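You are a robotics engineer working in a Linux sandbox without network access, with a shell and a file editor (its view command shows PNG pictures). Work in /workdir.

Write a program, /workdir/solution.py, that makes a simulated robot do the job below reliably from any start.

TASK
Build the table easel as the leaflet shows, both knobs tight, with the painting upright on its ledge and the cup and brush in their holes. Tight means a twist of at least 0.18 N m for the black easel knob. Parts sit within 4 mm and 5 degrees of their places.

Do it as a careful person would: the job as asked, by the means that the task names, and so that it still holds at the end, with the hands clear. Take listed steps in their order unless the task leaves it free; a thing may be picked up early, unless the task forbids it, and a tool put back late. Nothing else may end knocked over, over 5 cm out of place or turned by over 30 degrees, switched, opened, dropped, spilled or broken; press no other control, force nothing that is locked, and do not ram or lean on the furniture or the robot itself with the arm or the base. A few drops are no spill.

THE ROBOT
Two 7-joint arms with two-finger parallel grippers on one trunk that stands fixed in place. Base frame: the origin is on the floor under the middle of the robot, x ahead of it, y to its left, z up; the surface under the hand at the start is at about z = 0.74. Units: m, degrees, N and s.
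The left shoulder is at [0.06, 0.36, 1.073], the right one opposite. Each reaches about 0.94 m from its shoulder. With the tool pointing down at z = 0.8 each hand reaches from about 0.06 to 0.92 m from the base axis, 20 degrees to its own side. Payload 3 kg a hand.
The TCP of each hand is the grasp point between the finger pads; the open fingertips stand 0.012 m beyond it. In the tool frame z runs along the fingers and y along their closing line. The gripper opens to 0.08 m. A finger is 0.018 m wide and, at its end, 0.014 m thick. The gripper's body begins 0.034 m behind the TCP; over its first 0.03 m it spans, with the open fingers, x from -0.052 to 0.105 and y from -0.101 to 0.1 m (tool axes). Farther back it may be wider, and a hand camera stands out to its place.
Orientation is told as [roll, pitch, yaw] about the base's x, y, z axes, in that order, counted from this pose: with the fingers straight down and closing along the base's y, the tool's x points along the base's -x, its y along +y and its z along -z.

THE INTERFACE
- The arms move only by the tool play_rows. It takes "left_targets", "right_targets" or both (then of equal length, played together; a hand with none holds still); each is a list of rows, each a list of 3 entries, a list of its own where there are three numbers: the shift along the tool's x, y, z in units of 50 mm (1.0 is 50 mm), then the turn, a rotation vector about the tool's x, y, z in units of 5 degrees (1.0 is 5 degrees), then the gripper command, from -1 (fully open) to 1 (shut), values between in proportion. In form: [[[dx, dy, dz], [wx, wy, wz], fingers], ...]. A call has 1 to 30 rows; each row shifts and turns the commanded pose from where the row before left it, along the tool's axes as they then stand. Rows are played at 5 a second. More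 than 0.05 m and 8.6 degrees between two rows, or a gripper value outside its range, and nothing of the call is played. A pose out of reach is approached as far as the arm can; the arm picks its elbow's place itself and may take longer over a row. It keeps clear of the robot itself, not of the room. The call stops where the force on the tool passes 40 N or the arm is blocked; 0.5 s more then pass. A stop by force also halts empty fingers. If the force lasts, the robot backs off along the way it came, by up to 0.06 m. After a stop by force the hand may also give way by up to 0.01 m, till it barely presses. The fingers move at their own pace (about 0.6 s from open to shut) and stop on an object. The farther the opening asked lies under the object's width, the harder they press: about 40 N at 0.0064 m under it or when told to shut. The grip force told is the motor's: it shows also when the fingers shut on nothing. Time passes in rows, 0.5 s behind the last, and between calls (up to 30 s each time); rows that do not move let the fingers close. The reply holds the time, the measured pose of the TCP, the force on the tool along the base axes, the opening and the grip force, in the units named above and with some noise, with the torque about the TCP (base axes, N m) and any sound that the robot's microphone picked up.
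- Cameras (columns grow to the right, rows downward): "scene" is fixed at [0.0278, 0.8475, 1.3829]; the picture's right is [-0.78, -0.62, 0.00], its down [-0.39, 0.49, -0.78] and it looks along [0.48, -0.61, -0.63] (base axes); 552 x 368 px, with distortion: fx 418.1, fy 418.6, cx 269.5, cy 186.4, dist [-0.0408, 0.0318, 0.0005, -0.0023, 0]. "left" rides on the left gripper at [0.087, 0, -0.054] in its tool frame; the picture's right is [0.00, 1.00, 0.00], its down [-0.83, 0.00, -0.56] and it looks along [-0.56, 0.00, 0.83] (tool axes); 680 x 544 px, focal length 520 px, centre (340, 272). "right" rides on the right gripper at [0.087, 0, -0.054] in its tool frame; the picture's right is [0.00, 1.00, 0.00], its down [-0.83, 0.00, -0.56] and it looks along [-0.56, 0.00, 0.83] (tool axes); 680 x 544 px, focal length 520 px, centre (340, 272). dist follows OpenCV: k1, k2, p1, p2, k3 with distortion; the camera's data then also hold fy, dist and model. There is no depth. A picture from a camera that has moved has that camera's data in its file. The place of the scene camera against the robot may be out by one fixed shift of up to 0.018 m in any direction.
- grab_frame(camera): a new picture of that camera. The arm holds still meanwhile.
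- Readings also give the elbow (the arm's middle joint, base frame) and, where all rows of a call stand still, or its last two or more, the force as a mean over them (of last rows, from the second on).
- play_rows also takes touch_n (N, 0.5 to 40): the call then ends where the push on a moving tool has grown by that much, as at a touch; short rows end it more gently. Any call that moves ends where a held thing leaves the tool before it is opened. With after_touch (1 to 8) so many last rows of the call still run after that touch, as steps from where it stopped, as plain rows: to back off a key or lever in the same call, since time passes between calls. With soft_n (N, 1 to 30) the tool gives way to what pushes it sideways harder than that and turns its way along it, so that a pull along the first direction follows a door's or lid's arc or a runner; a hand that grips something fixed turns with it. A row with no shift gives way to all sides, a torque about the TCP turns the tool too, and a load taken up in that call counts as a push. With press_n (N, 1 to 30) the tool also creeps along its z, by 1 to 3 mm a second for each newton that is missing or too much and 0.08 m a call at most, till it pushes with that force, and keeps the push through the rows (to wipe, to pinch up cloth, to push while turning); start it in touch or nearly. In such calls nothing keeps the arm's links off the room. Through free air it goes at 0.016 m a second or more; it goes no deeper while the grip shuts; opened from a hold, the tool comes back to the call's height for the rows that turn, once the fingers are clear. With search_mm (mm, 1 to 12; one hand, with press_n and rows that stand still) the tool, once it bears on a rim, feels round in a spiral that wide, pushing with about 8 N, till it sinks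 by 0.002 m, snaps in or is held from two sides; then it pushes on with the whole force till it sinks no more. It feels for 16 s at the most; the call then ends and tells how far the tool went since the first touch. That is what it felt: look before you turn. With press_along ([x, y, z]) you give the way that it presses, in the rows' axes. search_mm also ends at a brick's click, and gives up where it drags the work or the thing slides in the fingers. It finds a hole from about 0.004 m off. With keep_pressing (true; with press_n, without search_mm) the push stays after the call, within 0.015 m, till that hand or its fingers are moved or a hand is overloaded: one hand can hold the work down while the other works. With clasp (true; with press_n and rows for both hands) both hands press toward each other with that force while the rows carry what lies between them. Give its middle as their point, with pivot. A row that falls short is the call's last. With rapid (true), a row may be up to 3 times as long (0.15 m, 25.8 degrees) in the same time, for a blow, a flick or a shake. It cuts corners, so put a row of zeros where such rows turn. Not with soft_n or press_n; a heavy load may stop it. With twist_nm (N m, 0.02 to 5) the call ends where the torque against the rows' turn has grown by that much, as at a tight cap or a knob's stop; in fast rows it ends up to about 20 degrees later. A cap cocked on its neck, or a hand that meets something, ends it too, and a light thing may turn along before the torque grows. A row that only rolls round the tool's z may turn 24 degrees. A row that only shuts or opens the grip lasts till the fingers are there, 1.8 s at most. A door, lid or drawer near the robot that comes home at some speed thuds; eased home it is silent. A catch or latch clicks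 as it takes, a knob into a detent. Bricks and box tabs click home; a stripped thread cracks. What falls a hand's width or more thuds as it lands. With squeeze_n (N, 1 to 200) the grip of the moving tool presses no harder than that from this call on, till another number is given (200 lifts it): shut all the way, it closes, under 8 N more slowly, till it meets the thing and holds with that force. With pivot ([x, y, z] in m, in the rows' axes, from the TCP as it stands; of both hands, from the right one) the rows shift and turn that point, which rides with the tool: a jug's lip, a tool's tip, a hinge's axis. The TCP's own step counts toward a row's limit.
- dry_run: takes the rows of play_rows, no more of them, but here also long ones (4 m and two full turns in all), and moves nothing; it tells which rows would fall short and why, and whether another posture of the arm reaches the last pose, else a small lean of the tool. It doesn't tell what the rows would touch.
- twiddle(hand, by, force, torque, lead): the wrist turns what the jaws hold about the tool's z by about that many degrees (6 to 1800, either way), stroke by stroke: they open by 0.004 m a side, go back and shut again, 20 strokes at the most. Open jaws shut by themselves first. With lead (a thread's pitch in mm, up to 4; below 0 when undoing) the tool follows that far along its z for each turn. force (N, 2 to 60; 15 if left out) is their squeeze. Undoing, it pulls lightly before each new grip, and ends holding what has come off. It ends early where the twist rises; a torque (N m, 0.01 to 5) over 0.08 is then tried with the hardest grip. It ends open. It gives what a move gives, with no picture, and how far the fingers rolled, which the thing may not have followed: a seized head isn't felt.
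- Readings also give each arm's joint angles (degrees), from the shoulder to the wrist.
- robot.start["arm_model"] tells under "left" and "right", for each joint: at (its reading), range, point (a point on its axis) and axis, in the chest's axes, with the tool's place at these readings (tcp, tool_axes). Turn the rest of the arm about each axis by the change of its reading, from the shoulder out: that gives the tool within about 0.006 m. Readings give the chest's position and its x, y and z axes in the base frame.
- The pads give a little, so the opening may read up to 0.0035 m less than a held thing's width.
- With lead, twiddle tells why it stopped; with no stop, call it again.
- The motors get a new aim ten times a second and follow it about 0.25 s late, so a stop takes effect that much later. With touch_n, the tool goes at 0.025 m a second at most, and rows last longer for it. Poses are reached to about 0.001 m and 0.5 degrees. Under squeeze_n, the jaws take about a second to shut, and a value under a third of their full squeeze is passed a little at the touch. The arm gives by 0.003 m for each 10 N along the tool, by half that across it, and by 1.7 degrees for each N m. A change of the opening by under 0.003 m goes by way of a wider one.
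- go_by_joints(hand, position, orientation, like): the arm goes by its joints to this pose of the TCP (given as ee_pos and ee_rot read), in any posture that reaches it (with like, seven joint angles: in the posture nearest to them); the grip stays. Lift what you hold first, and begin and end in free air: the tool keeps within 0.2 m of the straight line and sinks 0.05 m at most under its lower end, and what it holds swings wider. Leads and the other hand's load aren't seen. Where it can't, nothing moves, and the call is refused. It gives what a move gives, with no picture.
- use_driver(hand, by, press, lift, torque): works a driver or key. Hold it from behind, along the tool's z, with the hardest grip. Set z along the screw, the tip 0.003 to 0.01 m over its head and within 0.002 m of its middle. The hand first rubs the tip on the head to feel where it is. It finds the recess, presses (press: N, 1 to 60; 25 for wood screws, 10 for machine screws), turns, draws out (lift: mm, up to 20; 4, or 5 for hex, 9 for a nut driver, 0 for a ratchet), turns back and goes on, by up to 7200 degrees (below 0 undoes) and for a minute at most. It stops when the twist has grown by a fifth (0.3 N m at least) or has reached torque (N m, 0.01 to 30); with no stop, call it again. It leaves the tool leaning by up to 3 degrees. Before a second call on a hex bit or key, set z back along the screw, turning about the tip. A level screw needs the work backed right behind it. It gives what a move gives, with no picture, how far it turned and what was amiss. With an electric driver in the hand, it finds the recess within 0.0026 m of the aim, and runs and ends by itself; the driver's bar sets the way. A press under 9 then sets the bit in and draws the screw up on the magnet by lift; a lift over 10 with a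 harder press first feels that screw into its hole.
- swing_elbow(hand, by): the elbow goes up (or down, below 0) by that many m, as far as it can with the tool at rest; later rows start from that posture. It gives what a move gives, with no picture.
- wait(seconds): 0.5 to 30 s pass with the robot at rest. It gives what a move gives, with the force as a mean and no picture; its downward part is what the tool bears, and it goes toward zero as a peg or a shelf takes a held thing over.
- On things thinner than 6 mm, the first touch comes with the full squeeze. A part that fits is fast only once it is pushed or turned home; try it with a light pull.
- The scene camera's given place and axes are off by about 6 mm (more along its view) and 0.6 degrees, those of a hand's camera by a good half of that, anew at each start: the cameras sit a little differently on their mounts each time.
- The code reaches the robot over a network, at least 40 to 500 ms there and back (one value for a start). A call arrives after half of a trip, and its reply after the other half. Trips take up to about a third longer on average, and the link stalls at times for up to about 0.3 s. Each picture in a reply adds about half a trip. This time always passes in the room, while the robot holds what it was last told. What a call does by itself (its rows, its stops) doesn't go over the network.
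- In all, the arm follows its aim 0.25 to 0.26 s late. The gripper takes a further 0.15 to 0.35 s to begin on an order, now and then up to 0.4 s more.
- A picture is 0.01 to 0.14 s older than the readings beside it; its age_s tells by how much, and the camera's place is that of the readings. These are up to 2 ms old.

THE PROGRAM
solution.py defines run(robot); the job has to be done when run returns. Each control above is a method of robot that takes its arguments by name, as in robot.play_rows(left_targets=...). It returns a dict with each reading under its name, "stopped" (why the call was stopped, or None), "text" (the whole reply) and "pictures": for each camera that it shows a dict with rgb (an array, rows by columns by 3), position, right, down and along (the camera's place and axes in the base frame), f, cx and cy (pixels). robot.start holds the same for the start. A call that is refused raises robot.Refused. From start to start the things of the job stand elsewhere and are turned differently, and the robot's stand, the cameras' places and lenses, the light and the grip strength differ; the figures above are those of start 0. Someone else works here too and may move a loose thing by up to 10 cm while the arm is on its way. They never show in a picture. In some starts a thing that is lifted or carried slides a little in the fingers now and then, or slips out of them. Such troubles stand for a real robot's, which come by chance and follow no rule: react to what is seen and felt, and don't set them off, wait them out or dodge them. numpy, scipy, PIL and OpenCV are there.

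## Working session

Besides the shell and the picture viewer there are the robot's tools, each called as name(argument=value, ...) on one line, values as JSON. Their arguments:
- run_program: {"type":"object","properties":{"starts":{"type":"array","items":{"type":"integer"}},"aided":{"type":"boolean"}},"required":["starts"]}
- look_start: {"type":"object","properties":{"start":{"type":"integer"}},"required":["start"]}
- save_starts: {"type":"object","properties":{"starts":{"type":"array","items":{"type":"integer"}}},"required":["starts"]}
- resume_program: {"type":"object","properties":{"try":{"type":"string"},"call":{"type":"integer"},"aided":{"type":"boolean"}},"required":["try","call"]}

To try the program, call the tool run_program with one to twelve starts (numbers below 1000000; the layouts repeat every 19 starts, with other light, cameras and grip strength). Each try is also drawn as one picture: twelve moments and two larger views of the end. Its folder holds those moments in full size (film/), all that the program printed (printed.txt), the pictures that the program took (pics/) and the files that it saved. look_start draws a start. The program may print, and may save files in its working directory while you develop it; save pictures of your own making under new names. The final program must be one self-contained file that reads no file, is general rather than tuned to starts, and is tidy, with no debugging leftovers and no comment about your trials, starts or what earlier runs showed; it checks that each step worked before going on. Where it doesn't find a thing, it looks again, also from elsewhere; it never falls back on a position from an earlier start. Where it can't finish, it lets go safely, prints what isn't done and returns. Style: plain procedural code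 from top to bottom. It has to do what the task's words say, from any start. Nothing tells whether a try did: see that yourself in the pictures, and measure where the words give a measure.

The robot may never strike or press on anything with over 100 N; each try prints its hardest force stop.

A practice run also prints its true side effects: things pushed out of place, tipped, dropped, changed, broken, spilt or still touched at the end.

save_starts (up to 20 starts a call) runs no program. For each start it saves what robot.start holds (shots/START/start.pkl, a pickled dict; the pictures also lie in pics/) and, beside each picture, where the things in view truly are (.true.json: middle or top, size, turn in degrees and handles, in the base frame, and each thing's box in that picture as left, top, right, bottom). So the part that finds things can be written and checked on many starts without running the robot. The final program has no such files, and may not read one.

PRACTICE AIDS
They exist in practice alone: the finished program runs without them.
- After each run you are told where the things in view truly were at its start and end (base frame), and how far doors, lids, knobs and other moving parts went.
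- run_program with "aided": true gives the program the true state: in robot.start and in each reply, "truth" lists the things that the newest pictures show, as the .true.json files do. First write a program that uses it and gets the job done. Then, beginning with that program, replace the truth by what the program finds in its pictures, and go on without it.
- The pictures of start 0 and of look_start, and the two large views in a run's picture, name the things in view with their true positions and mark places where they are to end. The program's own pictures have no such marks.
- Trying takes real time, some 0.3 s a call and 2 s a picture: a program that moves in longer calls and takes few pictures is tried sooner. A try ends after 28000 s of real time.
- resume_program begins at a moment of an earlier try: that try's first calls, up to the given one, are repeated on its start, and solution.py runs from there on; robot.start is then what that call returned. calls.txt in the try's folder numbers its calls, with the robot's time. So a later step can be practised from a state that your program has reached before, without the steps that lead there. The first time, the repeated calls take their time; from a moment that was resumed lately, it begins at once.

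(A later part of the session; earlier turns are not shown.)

```bash
cd /workdir; ls; ls src dev; du -sh runs 2>/dev/null; df -h /workdir | tail -1; wc -l src/*.py; nproc
```

```text
__pycache__
dev
pics
runs
shots
solution.py
src
src_c10
src_c11
src_c12
src_c13
src_c14
src_c6
src_c7
src_c8
src_c9
start0
dev:
__pycache__
a.png
all_dump.py
b.png
brief.sh
build.py
c.png
cal0.pkl
d.png
dbg.py
dims.py
e1.py
e2.py
e3.py
e4.py
e5.py
ed.py
env.py
ev.py
found0.pkl
found1.pkl
found10.pkl
found11.pkl
found12.pkl
found13.pkl
found14.pkl
found15.pkl
found16.pkl
found17.pkl
found18.pkl
found2.pkl
found3.pkl
found4.pkl
found5.pkl
found6.pkl
found7.pkl
found8.pkl
found9.pkl
kn.py
l0.png
l1.png
l2.png
lay.py
lib0.py
m0.png
m12.png
m18.png
m6.png
mont.py
o1.txt
o2.txt
r.sh
show.sh
t_a.py
t_arm.py
t_bias.py
t_cal.py
t_cal2.py
t_col.py
t_d2.py
t_d3.py
t_depth.py
t_dim.py
t_elb.py
t_elb2.py
t_err.py
t_f2.py
t_fall.py
t_find.py
t_held.py
t_hist.py
t_home.py
t_ik.py
t_k.py
t_l.py
t_la.py
t_lay.py
t_lev.py
t_map.py
t_ml.py
t_p2.py
t_par.py
t_peg.py
t_plan.py
t_pp.py
t_q.py
t_r29.py
t_s.py
t_slip.py
t_sv.py
t_v.py
t_w.py
t_w2.py
t_way.py
t_x.py
t_z2.py
tab.py
tile.py
tj.py
truth.txt
tv.py
tz.py
x_a.py
x_b.py
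x_k.py
x_q.py
x_r.py
x_res.py
x_s.py
x_survey.py
x_t.py
x_u.py
x_v.py

src:
10_geometry.py
15_hand.py
20_kit.py
30_fit.py
32_colour.py
35_room.py
40_motion.py
50_find.py
55_fallen.py
60_plan.py
70_see.py
80_work.py
90_run.py
7.2G	runs
/dev/vda        252G  8.8G   73G  11% /
   164 src/10_geometry.py
    87 src/15_hand.py
    76 src/20_kit.py
   213 src/30_fit.py
    66 src/32_colour.py
   112 src/35_room.py
   255 src/40_motion.py
   153 src/50_find.py
   141 src/55_fallen.py
   494 src/60_plan.py
   249 src/70_see.py
   501 src/80_work.py
   199 src/90_run.py
  2710 total
2
```

```bash
cd /workdir; cat src/90_run.py; cat dev/x_a.py dev/x_q.py dev/x_t.py dev/build.py
```

```text
# ---------------------------------------------------------------- the job

KIT = FIXTURES + ["ledge", "rail", "upright 1", "upright 2", "slat 1", "slat 2", "slat 3", "painting",
                  "brace 1", "brace 2", "peg 1", "peg 2", "brush", "cup", "knob 1", "knob 2"]


def calibrate(views):
    """Fits the cameras' mounts, and the base, to pictures of the base."""
    for _ in range(2):
        base = state["poses"]["base"]
        base = state["poses"]["base"] = frame((*base[:2, 3], state["table"]), turn(Z, yaw_of(base[:3, 0])))
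        move, _ = fit([("base", base)], views, pivot_of("base", base), spread_of([3, 3, 0.01], [0.01, 0.01, 1]),
                         parts_now(["base"]), calibrate=True, search=False)
        state["poses"]["base"] = move @ base
    print("    mounts", *[p6(state["mount"][hand]) for hand in HANDS], p6(state["poses"]["base"]))  #DBG


def survey():
    for hand in HANDS:
        nudge(hand, Z * (1.2 - tool(hand)[2, 3]), 0.045)
    views = overview()
    state["top"] = table_top(views)
    for name in KIT:
        boxed = kind_of(name) in ("slat", "painting", "brace", "peg", "brush")
        pose, value = search(name, views, apply(state["poses"]["small_tray"], SHAPES["small_tray"]["corners"]) if boxed else None)
        state["poses"][name] = frame((0.55, 0.1, 0)) if pose is None else pose
        print("   ", name, "%.2f" % value, p6(state["poses"][name])) if value < 0.5 else 0  #DBG
        if value < FOUND[kind_of(name)]:
            state["missing"].add(name)
            if name in FIXTURES:
                find(name)
        if name == "base":
            calibrate(views)
    for view in views:
        del view["shares"]
    for hand in HANDS[::-1]:
        park(other(hand))
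        spots = viewpoints(hand, apply(state["poses"]["base"], SHAPES["base"]["middle"]), (0.3,), (15, 45))
        seen = [view["tool"] for view in views if view["hand"] == hand]
        while spots and len(seen) < 8:
            _, spot = spots.pop(np.argmax([min(gap(spot, pose)[1] for pose in seen) - 25 * cost for cost, spot in spots]))
            if go(hand, spot):
                seen.append(spot)
                views.append(look(hand))
    calibrate(views)
    for name in KIT[1:]:
        kind = kind_of(name)
        state["poses"][name], _ = refined(kind, state["poses"][name], views, spread_of(2, [*RESTS[kind][0]["loose"], 1.5]), parts_now([name]))
    print(*["%s %s" % (name, p6(pose)) for name, pose in state["poses"].items()], sep="\n", file=open("survey.txt", "w"))  #DBG


def take(names, planner):
    """Looks closely at the part that a planner chooses and picks it up; returns the hand, its next station and the spot to set it down."""
    _, name, hand, *_ = planner(names)
    park(other(hand))
    look_at(hand, name)
    cost, name, hand, grip, start, end, spot = planner([name])
    if not np.isfinite(cost):
        draw_out(name)
        raise RuntimeError(f"no grip suits the {kind_of(name)}")
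    print("  plan %.1f" % cost, name, hand, p6(grip["tool"]), "relay" if spot is not None else "", "drop %.0f" % (end[3] / MM))  #DBG
    park(other(hand))
    pick(hand, name, grip, start)
    return hand, end, spot


def clear_away(name):
    if np.isfinite(plan_aside([name])[0]):
        hand, station, spot = take([name], plan_aside)
        put_down(hand, spot, station)


def make_room():
    """Slides the base where things stand too close to work behind it, and lays aside the parts that the easel would shut in."""
    for _ in range(3):
        push = best_push()
        if push is None:
            break
        print("  push", push[0], push[2] / MM, push[3])  #DBG
        for name in push[3]:
            clear_away(name)
        push_base(*push[:3])
    for name in ["ledge", "rail"] + small_things():
        if name not in state["missing"] and crowded(name):
            clear_away(name)


def fetch(goal):
    """Takes up a part for a place, in a grip that suits the place; returns the hand and its station there."""
    kind = kind_of(goal)
    for _ in range(5):
        for hand, (name, _) in list(state["held"].items()):
            if kind_of(name) == kind == "slat" and opening(hand) > 0.02:
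                hand_over(hand, goal)
                hand = other(hand)
            station = end_stations(goal, [grip_now(hand)])[hand][0]
            if kind_of(name) == kind and np.isfinite(station[0]):
                return hand, station
            set_aside(hand)
        names = [name for name in state["poses"] if kind_of(name) == kind and name not in PLACES and name not in state["missing"]]
        if not names:
            raise RuntimeError(f"no {kind} is to be found")
        hand, station, spot = take(names, lambda some: plan(some, goal))
        if spot is not None:
            put_down(hand, spot, station)
            checkpoint("relay " + goal)  #DBG
        elif np.isfinite(station[0]):
            return hand, station
    raise RuntimeError(f"no grip takes the {kind} to its place")


def back_off():
    """After a mishap: opens the empty hands a little and takes both out of the way."""
    for hand in set(HANDS) - set(state["held"]):
        set_grip(hand, min(0.08, opening(hand) + 0.01))
    for hand in sorted(HANDS, key=lambda hand: hand in state["held"]) * 2:
        if gap(parked(hand), state["aim"][hand])[0] > 0.01 and not go(hand, parked(hand)):
            nudge(hand, 0.04 * Z, 0.004, touch_n=8)
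    for hand in HANDS:
        park(hand)


def try_step(goal, afresh):
    """Puts one part in its place, or checks it if it is there already. Afresh means with a new grip and a new look at the easel."""
    kind = kind_of(goal)
    for hand in list(state["held"]) if afresh or goal == "base" else ():
        set_aside(hand)
    for name in sorted(state["missing"]):
        if kind_of(name) in ("base", kind) or goal == "base":
            find(name)
    if afresh:
        look_over_easel()
    if goal == "base" or afresh and kind in ("upright", "brace", "peg") and "ledge placed" not in state["poses"]:
        make_room()
    if goal not in state["poses"]:
        state["worker"], station = fetch(goal)
        (fit_knob if kind == "knob" else fit_part)(state["worker"], goal, station)
    elif goal == "base" or kind == "peg" and press_peg(goal):
        return
    check_seat(state["worker"], goal)
    if kind == "knob" and goal not in state["tight"]:
        tighten_again(state["worker"], goal)


def take_step(goal):
    """Does one step, and starts over after a mishap; tells whether it is done."""
    troubles = []
    for attempt in range(9):
        state.update(attempt=attempt, margin=max(1, 4 - attempt) * MM)
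        try:
            if troubles and "not go in" not in troubles[-1] and "not catch" not in troubles[-1]:
                back_off()
            try_step(goal, len(troubles) > 1 and troubles[-1] == troubles[-2] and "slipped" not in troubles[-1])
            checkpoint("done " + goal)  #DBG
            return True
        except state["mishaps"] as trouble:
            print(f"{goal}: {trouble}")
            print(__import__("traceback").format_exc()) if not isinstance(trouble, RuntimeError) else 0  #DBG
            checkpoint("trouble")  #DBG
            troubles.append(str(trouble))
            if troubles[-5:] == [str(trouble)] * 5 or troubles[-2:] == [str(trouble)] * 2 and "to be found" in str(trouble): return False  #DBG
        finally:
            state["placing"] = None
    return False


def stand_clear():
    """Lays down what the hands still hold, and takes them away from the work."""
    for _ in range(3):
        try:
            for hand in list(state["held"]):
                set_aside(hand)
            return back_off()
        except state["mishaps"] as trouble:
            print("Standing clear:", trouble)


def run(robot):
    start_up(robot)
    steps = ["base"]
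    for goal in PLACES:
        steps += [goal] + ["peg left", "peg right"] * (kind_of(goal) in ("knob", "cup"))
    steps.append("painting placed")
    try:
        survey()
        checkpoint("survey")  #DBG
        steps[1:3] = sorted(steps[1:3], key=lambda goal: -(state["poses"]["base"] @ PLACES[goal]["pose"])[:2, 3] @ (1, 0.5))
        skipped = []  #DBG
        while steps and (take_step(steps[0]) or kind_of(steps[0]) in ("brace", "slat", "knob", "painting", "brush", "cup") and not dev_skip(steps[0], skipped)):  #DBG
            steps.pop(0)  #DBG
        steps = steps + skipped  #DBG
        while steps and take_step(steps[0]):  #FINAL
            steps.pop(0)
    except state["mishaps"] as trouble:
        print("Stopped:", trouble)
    stand_clear()
    print("Not done: " + ", ".join(dict.fromkeys(steps)) if steps else "The easel is built.")
def steps(goals):
    for goal in goals:
        if not take_step(goal): print('GAVE UP',goal); return
quiet()
def run(robot):
    start_up(robot)
    survey()
    take_step("base")
    for k in range(3):
        if not take_step("brush placed"): break
        if k<2: state["poses"]["brush placed astray"]=state["poses"].pop("brush placed")
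    back_off()
import sys,glob,re
def text(extra=None,final=False):
    s=''.join(open(f).read() for f in sorted(glob.glob('/workdir/src/*.py')))
    if final: s=''.join(l for l in s.splitlines(True) if '#DBG' not in l).replace('  #FINAL','')
    else: s=re.sub(r'while (.*):  #FINAL','while False:',s)
    if extra: s+='\n\n'+''.join(open(e).read()+'\n' for e in extra)
    return s
if __name__=='__main__':
    a=sys.argv[1:]
    if a==['final']: open('/workdir/solution.py','w').write(text(final=True))
    else: open('/workdir/solution.py','w').write(text(['/workdir/dev/dbg.py']+a))
```

```bash
cd /workdir; cat src/10_geometry.py src/15_hand.py src/20_kit.py dev/dbg.py
```

```text
"""Builds the table easel: finds the parts with the hand cameras, then follows the leaflet step by step."""
import itertools

import cv2
import numpy as np
from scipy.spatial import ConvexHull
from scipy.spatial.transform import Rotation

MM = 0.001
X, Y, Z = np.eye(3)
HANDS = ("left", "right")


# ---------------------------------------------------------------- frames

def turn(axis, degrees):
    return Rotation.from_rotvec(np.asarray(axis, float) * np.radians(degrees)).as_matrix()


def frame(position=(0, 0, 0), rotation=None):
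    pose = np.eye(4)
    pose[:3, 3] = position
    if rotation is not None:
        pose[:3, :3] = rotation
    return pose


def frame_mm(x, y, z, rotation=None):
    return frame(np.array([x, y, z]) * MM, rotation)


def inverse(pose):
    return frame(-pose[:3, :3].T @ pose[:3, 3], pose[:3, :3].T)


def apply(pose, points):
    return np.asarray(points) @ pose[:3, :3].T + pose[:3, 3]


def shifted(pose, by):
    return frame(pose[:3, 3] + by, pose[:3, :3])


def unit(vectors):
    return vectors / np.maximum(np.linalg.norm(vectors, axis=-1, keepdims=True), 1e-12)


def turn_between(first, second):
    """Rotation vector (base axes, radians) that takes the first pose's axes to the second's."""
    return Rotation.from_matrix(second[:3, :3] @ first[:3, :3].T).as_rotvec()


def gap(first, second):
    """Distance (m) and angle (degrees) between two poses."""
    return np.linalg.norm(first[:3, 3] - second[:3, 3]), np.degrees(np.linalg.norm(turn_between(first, second)))


def small_move(step):
    return frame(step[:3], Rotation.from_rotvec(step[3:]).as_matrix())


def align(source, target):
    """The shortest rotation that takes one direction to another."""
    axis = np.cross(source, target)
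    return turn(unit(axis), np.degrees(np.arctan2(np.linalg.norm(axis), source @ target)))


def yaw_of(direction):
    return np.degrees(np.arctan2(direction[1], direction[0]))


def wrap(degrees):
    return (degrees + 180) % 360 - 180


# ---------------------------------------------------------------- shapes (given in mm, kept in m)

def solid(corners, edges=None):
    corners = np.asarray(corners, float) * MM
    planes = np.unique(ConvexHull(corners).equations.round(7) + 0.0, axis=0)
    middle = (corners.min(0) + corners.max(0)) / 2
    return {"planes": planes, "corners": corners, "middle": middle,
            "radius": np.linalg.norm(corners - middle, axis=1).max(),
            "edges": [(corners[a], corners[b]) for a, b in edges or []]}


def prism(outline, axis, low, high, sharp=True):
    """A convex outline in the two other axes, drawn out along one axis."""
    n = len(outline)
    corners = [np.insert(np.array(point, float), axis, level) for level in (low, high) for point in outline]
    edges = [(i + k, (i + 1) % n + k) for i in range(n) for k in (0, n)] + [(i, i + n) for i in range(n)]
    return solid(corners, edges if sharp else None)


def box(x0, x1, y0, y1, z0, z1, sharp=True):
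    return prism([(x0, y0), (x1, y0), (x1, y1), (x0, y1)], 2, z0, z1, sharp)


def circle(radius, count):
    angles = np.arange(count) * 2 * np.pi / count
    return radius * np.column_stack([np.cos(angles), np.sin(angles)])


def cylinder(radius, z0, z1, x=0.0):
    return prism(circle(radius, 12) + (x, 0), 2, z0, z1, sharp=False)


def rectangle(x, y, z, width, depth):
    corners = [np.array([x + a * width / 2, y + b * depth / 2, z]) * MM for a, b in ((-1, -1), (1, -1), (1, 1), (-1, 1))]
    return [(corners[i], corners[(i + 1) % 4]) for i in range(4)]


def depth_in(piece, points):
    """Signed distance of points from a convex piece; negative inside."""
    return (points @ piece["planes"][:, :3].T + piece["planes"][:, 3]).max(-1)


def along_line(start, end, spacing):
    count = max(1, int(round(np.linalg.norm(end - start) / spacing)))
    return start + ((np.arange(count) + 0.5) / count)[:, None] * (end - start)


def skin_of(piece, spacing):
    """Points that cover the surface of a convex piece."""
    corners = piece["corners"]
    points = []
    for a, b, c in corners[ConvexHull(corners).simplices]:
        count = int(max(np.linalg.norm(b - a), np.linalg.norm(c - a), np.linalg.norm(c - b)) / spacing * 2) + 1
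        i, j = np.nonzero(np.add.outer(np.arange(count + 1), np.arange(count + 1)) <= count)
        points.append(a + np.outer(i / count, b - a) + np.outer(j / count, c - a))
    points = np.vstack([corners] + points)
    first = np.unique(np.round(points / spacing).astype(int), axis=0, return_index=True)[1]
    return points[np.union1d(first, np.arange(len(corners)))]


def shape(solids, lines=(), rings=(), rods=(), spacing=2.0):
    """A part's model: convex pieces, and points on the edges that a camera can see.

    rings are (centre, axis, radius); rods are (z0, z1, radius0, radius1, x) along the part's z.
    """
    spacing *= MM
    points, tangents = [np.zeros((0, 3))], [np.zeros((0, 3))]
    for start, end in [edge for piece in solids for edge in piece["edges"]]:
        run, tangent = along_line(start, end, spacing), unit(end - start)
        around = circle(0.2 * MM, 16) @ turn(Z, 7)[:2, :2] @ align(Z, tangent)[:, :2].T if tangent[2] > -0.99 else \
            circle(0.2 * MM, 16) @ turn(Z, 7)[:2, :2] @ np.eye(3)[:2]
        filled = np.min([depth_in(piece, run[:, None] + around) for piece in solids], axis=0) < 0
        run = run[~np.isin(filled.sum(1), (8, 16))]
        points.append(run)
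        tangents.append(np.tile(tangent, (len(run), 1)))
    for start, end in lines:
        points.append(along_line(start, end, min(spacing, 2 * MM)))
        tangents.append(np.tile(unit(end - start), (len(points[-1]), 1)))
    for centre, axis, radius in rings:
        spokes = circle(1, max(12, int(2 * np.pi * radius / 1.5))) @ align(Z, axis)[:, :2].T
        points.append((np.array(centre) + radius * spokes) * MM)
        tangents.append(np.cross(axis, spokes))
    flanks = [along_line(np.array([x, 0, z0, r0]) * MM, np.array([x, 0, z1, r1]) * MM, 1.5 * MM) for z0, z1, r0, r1, x in rods]
    corners = np.vstack([piece["corners"] for piece in solids])
    return {"solids": solids, "points": np.vstack(points), "tangents": np.vstack(tangents),
            "flanks": np.vstack([np.zeros((0, 4))] + flanks), "corners": corners,
            "middle": (corners.min(0) + corners.max(0)) / 2,
            "skin": np.vstack([skin_of(piece, 6 * MM) for piece in solids])}



# ---------------------------------------------------------------- the robot's own shape (tool frame) and reach

DOWN = np.diag([-1.0, 1.0, -1.0])
FINGER = [box(-9, 9, 0, 14, -14, 12), prism([(1, -14), (14, -14), (26, -30), (26, -36), (1, -36)], 0, -10.5, 10.5)]
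PALM = [prism([(-20, -34), (20, -34), (31, -75), (31, -105), (-31, -105), (-31, -75)], 1, -102, 102),
        box(-52, -20, -16, 16, -90, -45),
        prism([(28, -98), (80, -60), (99, -50), (112, -72), (95, -90), (28, -114)], 1, -17, 17),
        cylinder(46, -215, -105)]
FINGER_SKIN = np.vstack([skin_of(piece, 5 * MM) for piece in FINGER])
PALM_SKIN = np.vstack([skin_of(piece, 9 * MM) for piece in PALM])
LINK = [cylinder(65, -40, 400)]
LINK_RADIUS = 0.06
# The forearm bulges toward the robot's middle: how far aside, and how far back from the wrist.
BULGE = np.array([(0.075, 0), (0.06, 0.07), (0.035, 0.14)])
ARM_SPACING = np.r_[0.205, 0.195, [0.18] * 19]
EASY_POSTURE = np.array([0, -10, 0, 110, 0, 70, -45.0])
COMFORT = [(-110, -75, -70, 34, -100, 0, -360), (110, 100, 70, 170, 100, 180, 360)]

state = {}


def finger_poses(width):
    return [frame(rotation=turn(Z, angle)) @ frame((0, width / 2, 0)) for angle in (0, 180)]


def arm_chain(hand, angles):
    """For rows of joint angles: a point on each joint's axis, the axes, and the tool's poses."""
    model = state["arm"][hand]
    rotation, shift = np.tile(np.eye(3), (len(angles), 1, 1)), np.zeros((len(angles), 3))
    points, axes = [], []
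    for joint in range(7):
        points.append(rotation @ model["point"][joint] + shift)
        axes.append(rotation @ model["axis"][joint])
        step = Rotation.from_rotvec(axes[-1] * np.radians(angles[:, joint] - model["at"][joint])[:, None]).as_matrix()
        rotation, shift = step @ rotation, np.einsum("nij,nj->ni", step, shift - points[-1]) + points[-1]
    poses = np.tile(np.eye(4), (len(angles), 1, 1))
    poses[:, :3, :3], poses[:, :3, 3] = rotation, shift
    return np.stack(points, 1), np.stack(axes, 1), poses @ model["tool"]


def wrist_roll(hand, poses):
    """The tool's spin about the vertical, counted within the wrist's range, and the last joint's angle for it."""
    quaternion = Rotation.from_matrix(poses[..., :3, :3] @ DOWN).as_quat()
    spin = np.degrees(2 * np.arctan2(quaternion[..., 2], quaternion[..., 3]))
    bearing = yaw_of((poses[..., :3, 3] - state["arm"][hand]["point"][0]).T)
    side = 1 if hand == "left" else -1
    roll = wrap(side * (spin - bearing) - EASY_POSTURE[6]) + EASY_POSTURE[6]
    return bearing + side * roll, roll


def postures(hand, poses, start=None):
    """The joints' angles for tool poses, and how many degrees they have to spare (below zero: out of reach).

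    Given start angles, the poses are a path, which the arm follows with the least motion of its joints.
    """
    low, high = state["arm"][hand]["range"].T
    angles = np.tile(EASY_POSTURE if start is None else start, (len(poses), 1))
    if start is None:
        angles[:, 6] = wrist_roll(hand, poses)[1]
    for round_number in range(24):
        aims = poses if start is None else poses[np.arange(len(poses)) * min(round_number + 1, 21) // 21]
        points, axes, tools = arm_chain(hand, angles)
        twist = Rotation.from_matrix(aims[:, :3, :3] @ tools[:, :3, :3].transpose(0, 2, 1)).as_rotvec()
        miss = np.hstack([aims[:, :3, 3] - tools[:, :3, 3], 0.3 * twist])
        rates = np.concatenate([np.cross(axes, tools[:, None, :3, 3] - points), 0.3 * axes], axis=2)
        pull = np.radians(EASY_POSTURE - angles) * (1, 1, 1, 1, 1, 1, 0) * (0.3 if round_number < 16 and start is None else 0)
        wanted = miss - np.einsum("njk,nj->nk", rates, pull)
        normal = rates.transpose(0, 2, 1) @ rates + 4e-4 * np.eye(6)
        change = pull + (rates @ np.linalg.solve(normal, wanted[..., None]))[..., 0]
        angles = angles + np.degrees(change / np.maximum(1, np.abs(change).max(1, keepdims=True) / 0.35))
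    spare = np.minimum(angles - np.maximum(low, COMFORT[0]), np.minimum(high, COMFORT[1]) - angles).min(1)
    return angles, np.where(np.linalg.norm(miss, axis=1) < MM, spare, -90)


def spine_points(hand, angles):
    """For rows of joint angles: points along the arm from its shoulder to the TCP, and points in the forearm's bulge."""
    points, axes, poses = arm_chain(hand, angles)
    knots = [points[:, 0], points[:, 3], points[:, 4], poses[:, :3, 3] - 0.21 * poses[:, :3, 2], poses[:, :3, 3]]
    runs = [a + share * (b - a) for a, b, count in zip(knots, knots[1:], (5, 9, 2, 4)) for share in np.arange(count) / count]
    ways = np.stack([axes[:, 5], axes[:, 4]], 1) * (-1 if hand == "left" else 1) * [[1], [-1]]
    return np.stack(runs + knots[-1:], 1), points[:, 4:5] + BULGE @ ways


def parked(hand):
    return frame((0.34, 0.68 if hand == "left" else -0.68, 1.2), DOWN)

# ---------------------------------------------------------------- the kit
# Axes of every part as it sits in the easel: x to the right, y to the back, z up.

def tray(width, depth, holders):
    """An open tray; holders are (x, y, width, depth, height)."""
    x, y = width / 2, depth / 2
    rims = [box(-x, x, -y, 4 - y, 0, 10), box(-x, x, y - 4, y, 0, 10), box(-x, 4 - x, -y, y, 0, 10), box(x - 4, x, -y, y, 0, 10)]
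    blocks = [box(u - w / 2, u + w / 2, v - d / 2, v + d / 2, 6, 6 + h) for u, v, w, d, h in holders]
    return shape([box(-x, x, -y, y, 0, 6)] + rims + blocks, spacing=5)


SHAPES = {
    "small_tray": tray(290, 330, [(x, y, 16, 16, 12) for x in (-85, -5) for y in (-5, 40, 85)] + [(x, 135, 14, 14, 20) for x in (-77, -13)]
                       + [(x, 20, 19, 38, 11) for x in (70, 115)] + [(100, 125, 17, 17, 20)] + [(x, -61, 14, 19, 3) for x in (-96, 6)]),
    "long_tray": tray(290, 280, [(0, y, 240, 8, 6) for y in (-55, 55)]),
    "leaflet": shape([box(-210, 210, 0, 30, -1, 0, sharp=False), prism([(0, 0), (200, 0), (165, 300)], 0, -210, 210)], spacing=8),
    "base": shape([box(-118, 118, -88, 88, 0, 26)],
                  lines=[edge for x in (-85, 85) for edge in rectangle(x, 22, 26, 20.8, 24.8) + rectangle(x, 57, 26, 11, 31)],
                  rings=[((-95, -62, 26), Z, 4.35), ((80, -58, 26), Z, 20.8)], spacing=4),
    "upright": shape([box(-10, 4, -12, 12, 0, 198), box(4, 10, -12, 12, 0, 73), box(4, 10, -12, -3.65, 73, 198),
                      box(4, 10, 3.65, 12, 73, 198), cylinder(2.6, 198, 217, -2)],
                     rings=[((x, 0, 56), X, 3.4) for x in (-10, 10)], rods=[(199, 215, 2.6, 2.6, -2)], spacing=2.5),
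    "brace": shape([prism([(0, 0), (45, 0), (45, 8), (11, 33), (0, 33)], 0, -5, 5), box(-5, 5, 7.5, 37.5, -14, 0)], spacing=1.5),
    "peg": shape([cylinder(7, -22, 0), cylinder(3, 0, 20)], rings=[((0, 0, -22), Z, 6.5), ((0, 0, 0), Z, 6.8), ((0, 0, 20), Z, 2.2)],
                 rods=[(-20, -1, 7, 7, 0), (1, 18.5, 3, 3, 0)]),
    "ledge": shape([box(-112, 112, -46, -13, 0, 13), box(-74, 74, -13, 13, 0, 13), box(-112, -96, -13, 13, 0, 13),
                    box(96, 112, -13, 13, 0, 13), box(-112, 112, 13, 21, 0, 34), box(-112, 112, -46, -40, 13, 21)], spacing=3),
    "slat": shape([box(-80, 80, -3, 3, 0, 39)], spacing=2.5),
    "rail": shape([box(-104, 104, -14, 14, 0, 12)], rings=[((x, 0, z), Z, 4) for x in (-87, 87) for z in (0, 12)], spacing=2.5),
    "stud": shape([cylinder(2.6, 198, 217, -2)], rings=[((-2, 0, 217), Z, 2)], rods=[(199, 216, 2.6, 2.6, -2)] * 2),
    "knob": shape([cylinder(13.5, 3.3, 14), cylinder(8.5, 0, 3.3)], rods=[(4, 12.5, 13.7, 13.7, 0), (0.3, 3, 8.5, 8.5, 0)],
                  rings=[((0, 0, z), Z, r) for z, r in ((14, 12.9), (14, 3), (3.3, 13.4), (0, 8.5), (0, 3))]),
    "painting": shape([box(-52.5, 52.5, -2, 2, 0, 150)], spacing=2.5),
    "cup": shape([cylinder(20, 0, 34)], rings=[((0, 0, 0), Z, 20), ((0, 0, 34), Z, 20), ((0, 0, 34), Z, 17)], rods=[(1, 33, 20, 20, 0)]),
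    "brush": shape([cylinder(4, 0, 105.5), solid([(*point, z) for point in circle(4, 12) for z in (105.5, 137)] + [(0, 0, 154)])],
                   rings=[((0, 0, z), Z, r) for z, r in ((0, 3), (105.5, 4), (128.5, 4))], rods=[(1, 136, 4, 4, 0), (139, 152, 3.8, 0.8, 0)]),
}


PAINTING_HOLDER = frame_mm(-45, 135, 6)
HOLES = [(-85, 22, 17), (85, 22, 17), (-85, 57, 17), (85, 57, 17), (-95, -62, 6), (80, -58, 23)]
MORTISE = 20
FOOT = 26 - MORTISE
PEG_LEVEL = FOOT + 56
SHELF = PEG_LEVEL + 7 + 13
TOP = FOOT + 198
ENDS = np.array([(-87, 0, 0), (87, 0, 0)]) * MM


def place(pose, entry, on=(), way=-Z, drop=0, hover=None, tips=0):
    """A part's place on the base: its pose, how far before that it enters, the uprights that guide it, which way
    it goes in, how far it may slide by itself, where it waits first, and how far it tips forward when let go."""
    return {"pose": pose, "entry": entry * MM, "on": ["upright " + side for side in on], "way": way, "drop": drop * MM,
            "hover": (-12 * way if hover is None else np.array(hover)) * MM, "tips": frame(rotation=turn(X, tips))}


# The leaflet's steps, in their order.
PLACES = {
    "upright left": place(frame_mm(-85, 22, FOOT), MORTISE),
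    "upright right": place(frame_mm(85, 22, FOOT, turn(Z, 180)), MORTISE),
    "brace left": place(frame_mm(-85, 34.5, 26), 14, hover=(0, 5, 10)),
    "brace right": place(frame_mm(85, 34.5, 26), 14, hover=(0, 5, 10)),
    "peg left": place(frame_mm(-95, 22, PEG_LEVEL, turn(Y, 90)), 20, ["left"], X),
    "peg right": place(frame_mm(95, 22, PEG_LEVEL, turn(Y, -90)), 20, ["right"], -X),
    "ledge placed": place(frame_mm(0, 22, SHELF - 13), TOP - SHELF + 13, HANDS, drop=42, hover=(0, 0, 31), tips=3),
    "slat low": place(frame_mm(0, 22, SHELF), TOP - SHELF, HANDS, drop=42),
    "slat middle": place(frame_mm(0, 22, SHELF + 39), TOP - SHELF - 39, HANDS, drop=54),
    "slat high": place(frame_mm(0, 22, SHELF + 78), TOP - SHELF - 78, HANDS, drop=12),
    "rail placed": place(frame_mm(0, 22, TOP), 19, HANDS),
    "knob left": place(frame_mm(-87, 22, TOP + 12), 7, ["left"], hover=(0, 0, 18)),
    "knob right": place(frame_mm(87, 22, TOP + 12), 7, ["right"], hover=(0, 0, 18)),
    "painting placed": place(frame_mm(0, -14, SHELF - 2, turn(X, -4)), 11, way=unit(np.array([0, -2, -3])), hover=(0, 0, 12), tips=-5),
    "brush placed": place(frame_mm(-95, -62, 6), 20),
    "cup placed": place(frame_mm(80, -58, 16), 10),
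}
import pickle
import warnings; warnings.simplefilter("ignore")
np.set_printoptions(precision=2,suppress=True,linewidth=200)
def load(f):
    r=pickle.load(open(f,'rb')); h=[k for k in r['pictures'] if k!='scene'][0]
    return view_from(r['pictures'][h],h,r.get('opening',0.08))
def use_start(i):
    import types
    d=pickle.load(open('/workdir/shots/%d/start.pkl'%(i%19),'rb'))
    start_up(types.SimpleNamespace(start=d,Refused=RuntimeError))
    return d
def draw(view,parts,others=(),z=2,crop=False,pad=25,size=None,fingers=False):
    im=view['rgb'][...,::-1].astype(np.uint8)
    px=project(view,visible_edges(view,parts,others)[0])[0] if parts else np.zeros((0,2))
    x0=y0=0
    if crop and len(px):
        c=(px.min(0)+px.max(0))/2; s=int((px.max(0)-px.min(0)).max()+2*pad); s=min(s,680)
        x0,y0=int(c[0]-s/2),int(c[1]-s/2)
        im=cv2.warpAffine(im,np.float32([[1,0,-x0],[0,1,-y0]]),(s,s)); z=(size or 480)/s
    im=cv2.resize(im,None,fx=z,fy=z,interpolation=cv2.INTER_CUBIC)
    for p in px: cv2.circle(im,tuple(int(round(v*16)) for v in ((p-(x0,y0)+0.5)*z-0.5)),14,(255,255,0),-1,cv2.LINE_AA,4)
    if fingers:
        for pose,pieces,g in view['screens'][:2]+view['screens'][4:]:
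            for pc in pieces:
                for a,b in pc['edges']:
                    q=(project(view,apply(pose,[a,b]))[0]-(x0,y0)+0.5)*z
                    cv2.line(im,tuple(q[0].astype(int).tolist()),tuple(q[1].astype(int).tolist()),(255,0,255),1)
    if crop: im=cv2.resize(im,(size or 480,size or 480))
    return np.ascontiguousarray(im[::-1,::-1])
def sheet(ims,cols,out):
    ims=list(ims)
    while len(ims)%cols: ims.append(ims[0]*0)
    cv2.imwrite(out,np.vstack([np.hstack(ims[i:i+cols]) for i in range(0,len(ims),cols)]))
def p6(T):
    return np.r_[T[:3,3]*1000,Rotation.from_matrix(T[:3,:3]).as_euler('xyz',degrees=True)]
import ctypes,builtins
THREADS=[cv2.getNumThreads()]; cv2.setNumThreads(1)
    for _f in ('scipy_openblas_set_num_threads64_','scipy_openblas_set_num_threads','openblas_set_num_threads'):
        try: THREADS.append(getattr(ctypes.CDLL(_l),_f.replace('set','get'))()); getattr(ctypes.CDLL(_l),_f)(1)
        except Exception: pass
def quiet():
    def pr(*a,**k):
        if 'file' in k: return builtins.print(*a,**k)
        with open('dev.txt','a') as f: builtins.print(*a,**k,file=f)
        if a and str(a[0]).startswith(('Not done','The easel','Stopped','GAVE')): builtins.print(*a,**k)
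    globals()['print']=pr
import time; DBG={'n':0,'v':0,'t0':time.time()}
def note_call(name,arguments,reply):
    DBG['n']+=1
    r=state['read']
    with open('log.txt','a') as f:
        a={k:(len(v) if k.endswith('targets') else v) for k,v in arguments.items()}
        f.write('%d %s %s -> %s\n'%(DBG['n'],name,a,reply.get('stopped')))
        for h in HANDS:
            if h+'_targets' in arguments or arguments.get('hand')==h:
                f.write('    %s %s F%s T%s w%.1f g%.0f q%s\n'%(h,np.array(r[h+'_ee_pos'])*1000,r[h+'_ee_rot'],r[h+'_wrist_force'],r[h+'_wrist_torque'],r[h+'_grip_width']*1000,r[h+'_gripper_force'],r[h+'_joint angles']) if 0 else '    %s %s %s F%s T%s w%.1f g%.0f q%s\n'%(h,np.array(r[h+'_ee_pos'])*1000,r[h+'_ee_rot'],r[h+'_wrist_force'],r[h+'_wrist_torque'],r[h+'_grip_width']*1000,r[h+'_gripper_force'],r[h+'_joint angles']))
    with open('texts.txt','a') as f: f.write('## %d\n%s\n'%(DBG['n'],reply.get('text')))
def keep_view(view):
    DBG['v']+=1; view['id']=DBG['v']
    d={k:v for k,v in view.items() if k not in('rgb','light')}; d['rgb']=view['rgb'].astype(np.uint8); d['bracket']=state['bracket']; d['mount']=dict(state['mount']); d['call']=DBG['n']
    d['poses']=dict(state['poses']); d['held']=dict(state['held']); d['read']={k:v for k,v in state['read'].items() if k not in ('pictures','text','arm_model')}
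    pickle.dump(d,open('v%03d.pkl'%DBG['v'],'wb'))
def loadv(f,mount=False):
    d=pickle.load(open(f,'rb')); d['light']=light_of(d['rgb']); state['bracket']=d['bracket']
    if mount: state['mount']=dict(d['mount'])
    d.setdefault('size',(680,544)); d.setdefault('screens',[(d['tool']@p,FINGER,1.5*MM) for p in finger_poses(d['opening'])])
    return d
def truth_of(i):
    import json
    th={}
    for c in ['scene','left','right']:
        for t in json.load(open(f'/workdir/shots/{i%19}/pics/000_{c}.true.json'))['things']: th[(t['name'],tuple(t['centre']))]=t
    names={'easel base':'base','easel upright':'upright','easel brace':'brace','red ledge peg':'peg','easel ledge':'ledge','easel slat':'slat','easel top rail':'rail','flower painting':'painting','teal dipper':'cup','purple brush':'brush','black easel knob':'knob'}
    return [(names[t['name']],np.array(t['centre']),t['yaw'],t['tilt']) for t in th.values()]
def note_fit(views):
    for v in views:
        im=draw(v,parts_now(),z=1.5); cv2.imwrite('f%03d.jpg'%v['id'],im)
        pickle.dump({'given':v['given'],'poses':dict(state['poses']),'held':dict(state['held']),'parts':parts_now()},open('f%03d.pkl'%v['id'],'wb'))
def checkpoint(label,**extra):
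    d={k:v for k,v in state.items() if k not in('robot','mishaps')}; d['read']={k:v for k,v in d['read'].items() if k!='pictures'}
    pickle.dump((d,DBG['n'],DBG['v'],extra),open('c%04d.pkl'%DBG['n'],'wb')); import time
    print('== call %d %s t=%.0f cpu=%.0f real=%.0f rss=%d'%(DBG['n'],label,state['read']['clock'],time.process_time(),time.time()-DBG['t0'],__import__('resource').getrusage(0).ru_maxrss//1000))
def restore(robot,f):
    d,DBG['n'],DBG['v'],extra=pickle.load(open(f,'rb')); state.update(bite={h:d['read'][h+'_grip_width'] for h in HANDS},missing=set(),margin=4*MM,tried={},tight=set(),placing=None); state.update(d); state['robot']=robot; state['placing']=None; state.setdefault('attempt',0); state['mishaps']=(RuntimeError, ValueError, LookupError)+((robot.Refused,) if robot else ()); state['home']={hand: postures(hand, parked(hand)[None])[0][0] for hand in HANDS}
    return extra
def status(tag,hand):
    r=state['read']; rel=inverse(state['poses']['base'])
    print('   ',tag,p6(rel@tool(hand)@state['held'][hand][1]) if hand in state['held'] else '','F',rel[:3,:3]@r[hand+'_wrist_force'],'T',rel[:3,:3]@r[hand+'_wrist_torque'],'w%.1f'%(opening(hand)/MM),'STOP' if r.get('stopped') else '',*[l for l in r['text'].split('\n') if 'sound' in l or 'hear' in l or 'search' in l])
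TN={'easel base':'base','easel upright':'upright','easel brace':'brace','red ledge peg':'peg','easel ledge':'ledge','easel slat':'slat','easel top rail':'rail','flower painting':'painting','teal dipper':'cup','purple brush':'brush','black easel knob':'knob'}
def true_state(goal):
    tr=state['read'].get('truth')
    if not tr: return
    tr=tr['things'] if isinstance(tr,dict) else tr
    b=[t for t in tr if t['name']=='easel base']
    B=frame(np.array(b[0]['centre'])-0.013*Z,turn(Z,b[0]['yaw'])) if b else state['poses']['base']
    want=apply(PLACES[goal]['pose'],SHAPES[kind_of(goal)]['middle'])
    c=[(np.linalg.norm(apply(inverse(B),t['centre'])-want),k) for k,t in enumerate(tr) if TN.get(t['name'])==kind_of(goal)]
    if c: t=tr[min(c)[1]]; print('    TRUE',goal,(apply(inverse(B),t['centre'])-want)*1000,'yaw',wrap(t['yaw']-yaw_of(B[:3,0])),'tilt',t['tilt'],'base err',p6(inverse(B)@state['poses']['base'])[[0,1,5]])
def note_dry(hand,reply):
    DBG['n']+=1
    with open('log.txt','a') as f: f.write('%d dry %s %s\n'%(DBG['n'],hand,reply['text']))
    if 'short' in reply['text']: print('    DRY',DBG['n'],reply['text'][:170])
def tz(kind):
    tr=state['read'].get('truth') or []; tr=tr['things'] if isinstance(tr,dict) else tr
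    return [(t['centre'],t['yaw'],t['tilt']) for t in tr if TN.get(t['name'])==kind]
def dev_skip(goal,skipped):
    print('GAVE UP',goal); skipped.append(goal); DBG['troubles']=[]
    stand_clear()
def load_error(hand,goal,tr):
    B=state['poses']['base']; out=[]
    for kind,p in [(kind_of(goal),load_pose(hand))]+[(kind_of(g),state['poses'][g]) for g in PLACES[goal]['on'] or ['base']]:
        m=apply(p,SHAPES[kind]['middle']); c=[(m-t['centre'])@B[:3,:3]*1000 for t in tr if TN.get(t['name'])==kind]
        e=min(c,key=np.linalg.norm) if c else np.full(3,np.nan); out.append(e if np.linalg.norm(e)<40 else np.full(3,np.nan))
    return out
def true_load(hand,goal):
    tr=state['read'].get('truth') or []; tr=tr['things'] if isinstance(tr,dict) else tr
    if tr: print('    ERR',goal,*[e.round(1) for e in load_error(hand,goal,tr)])
```

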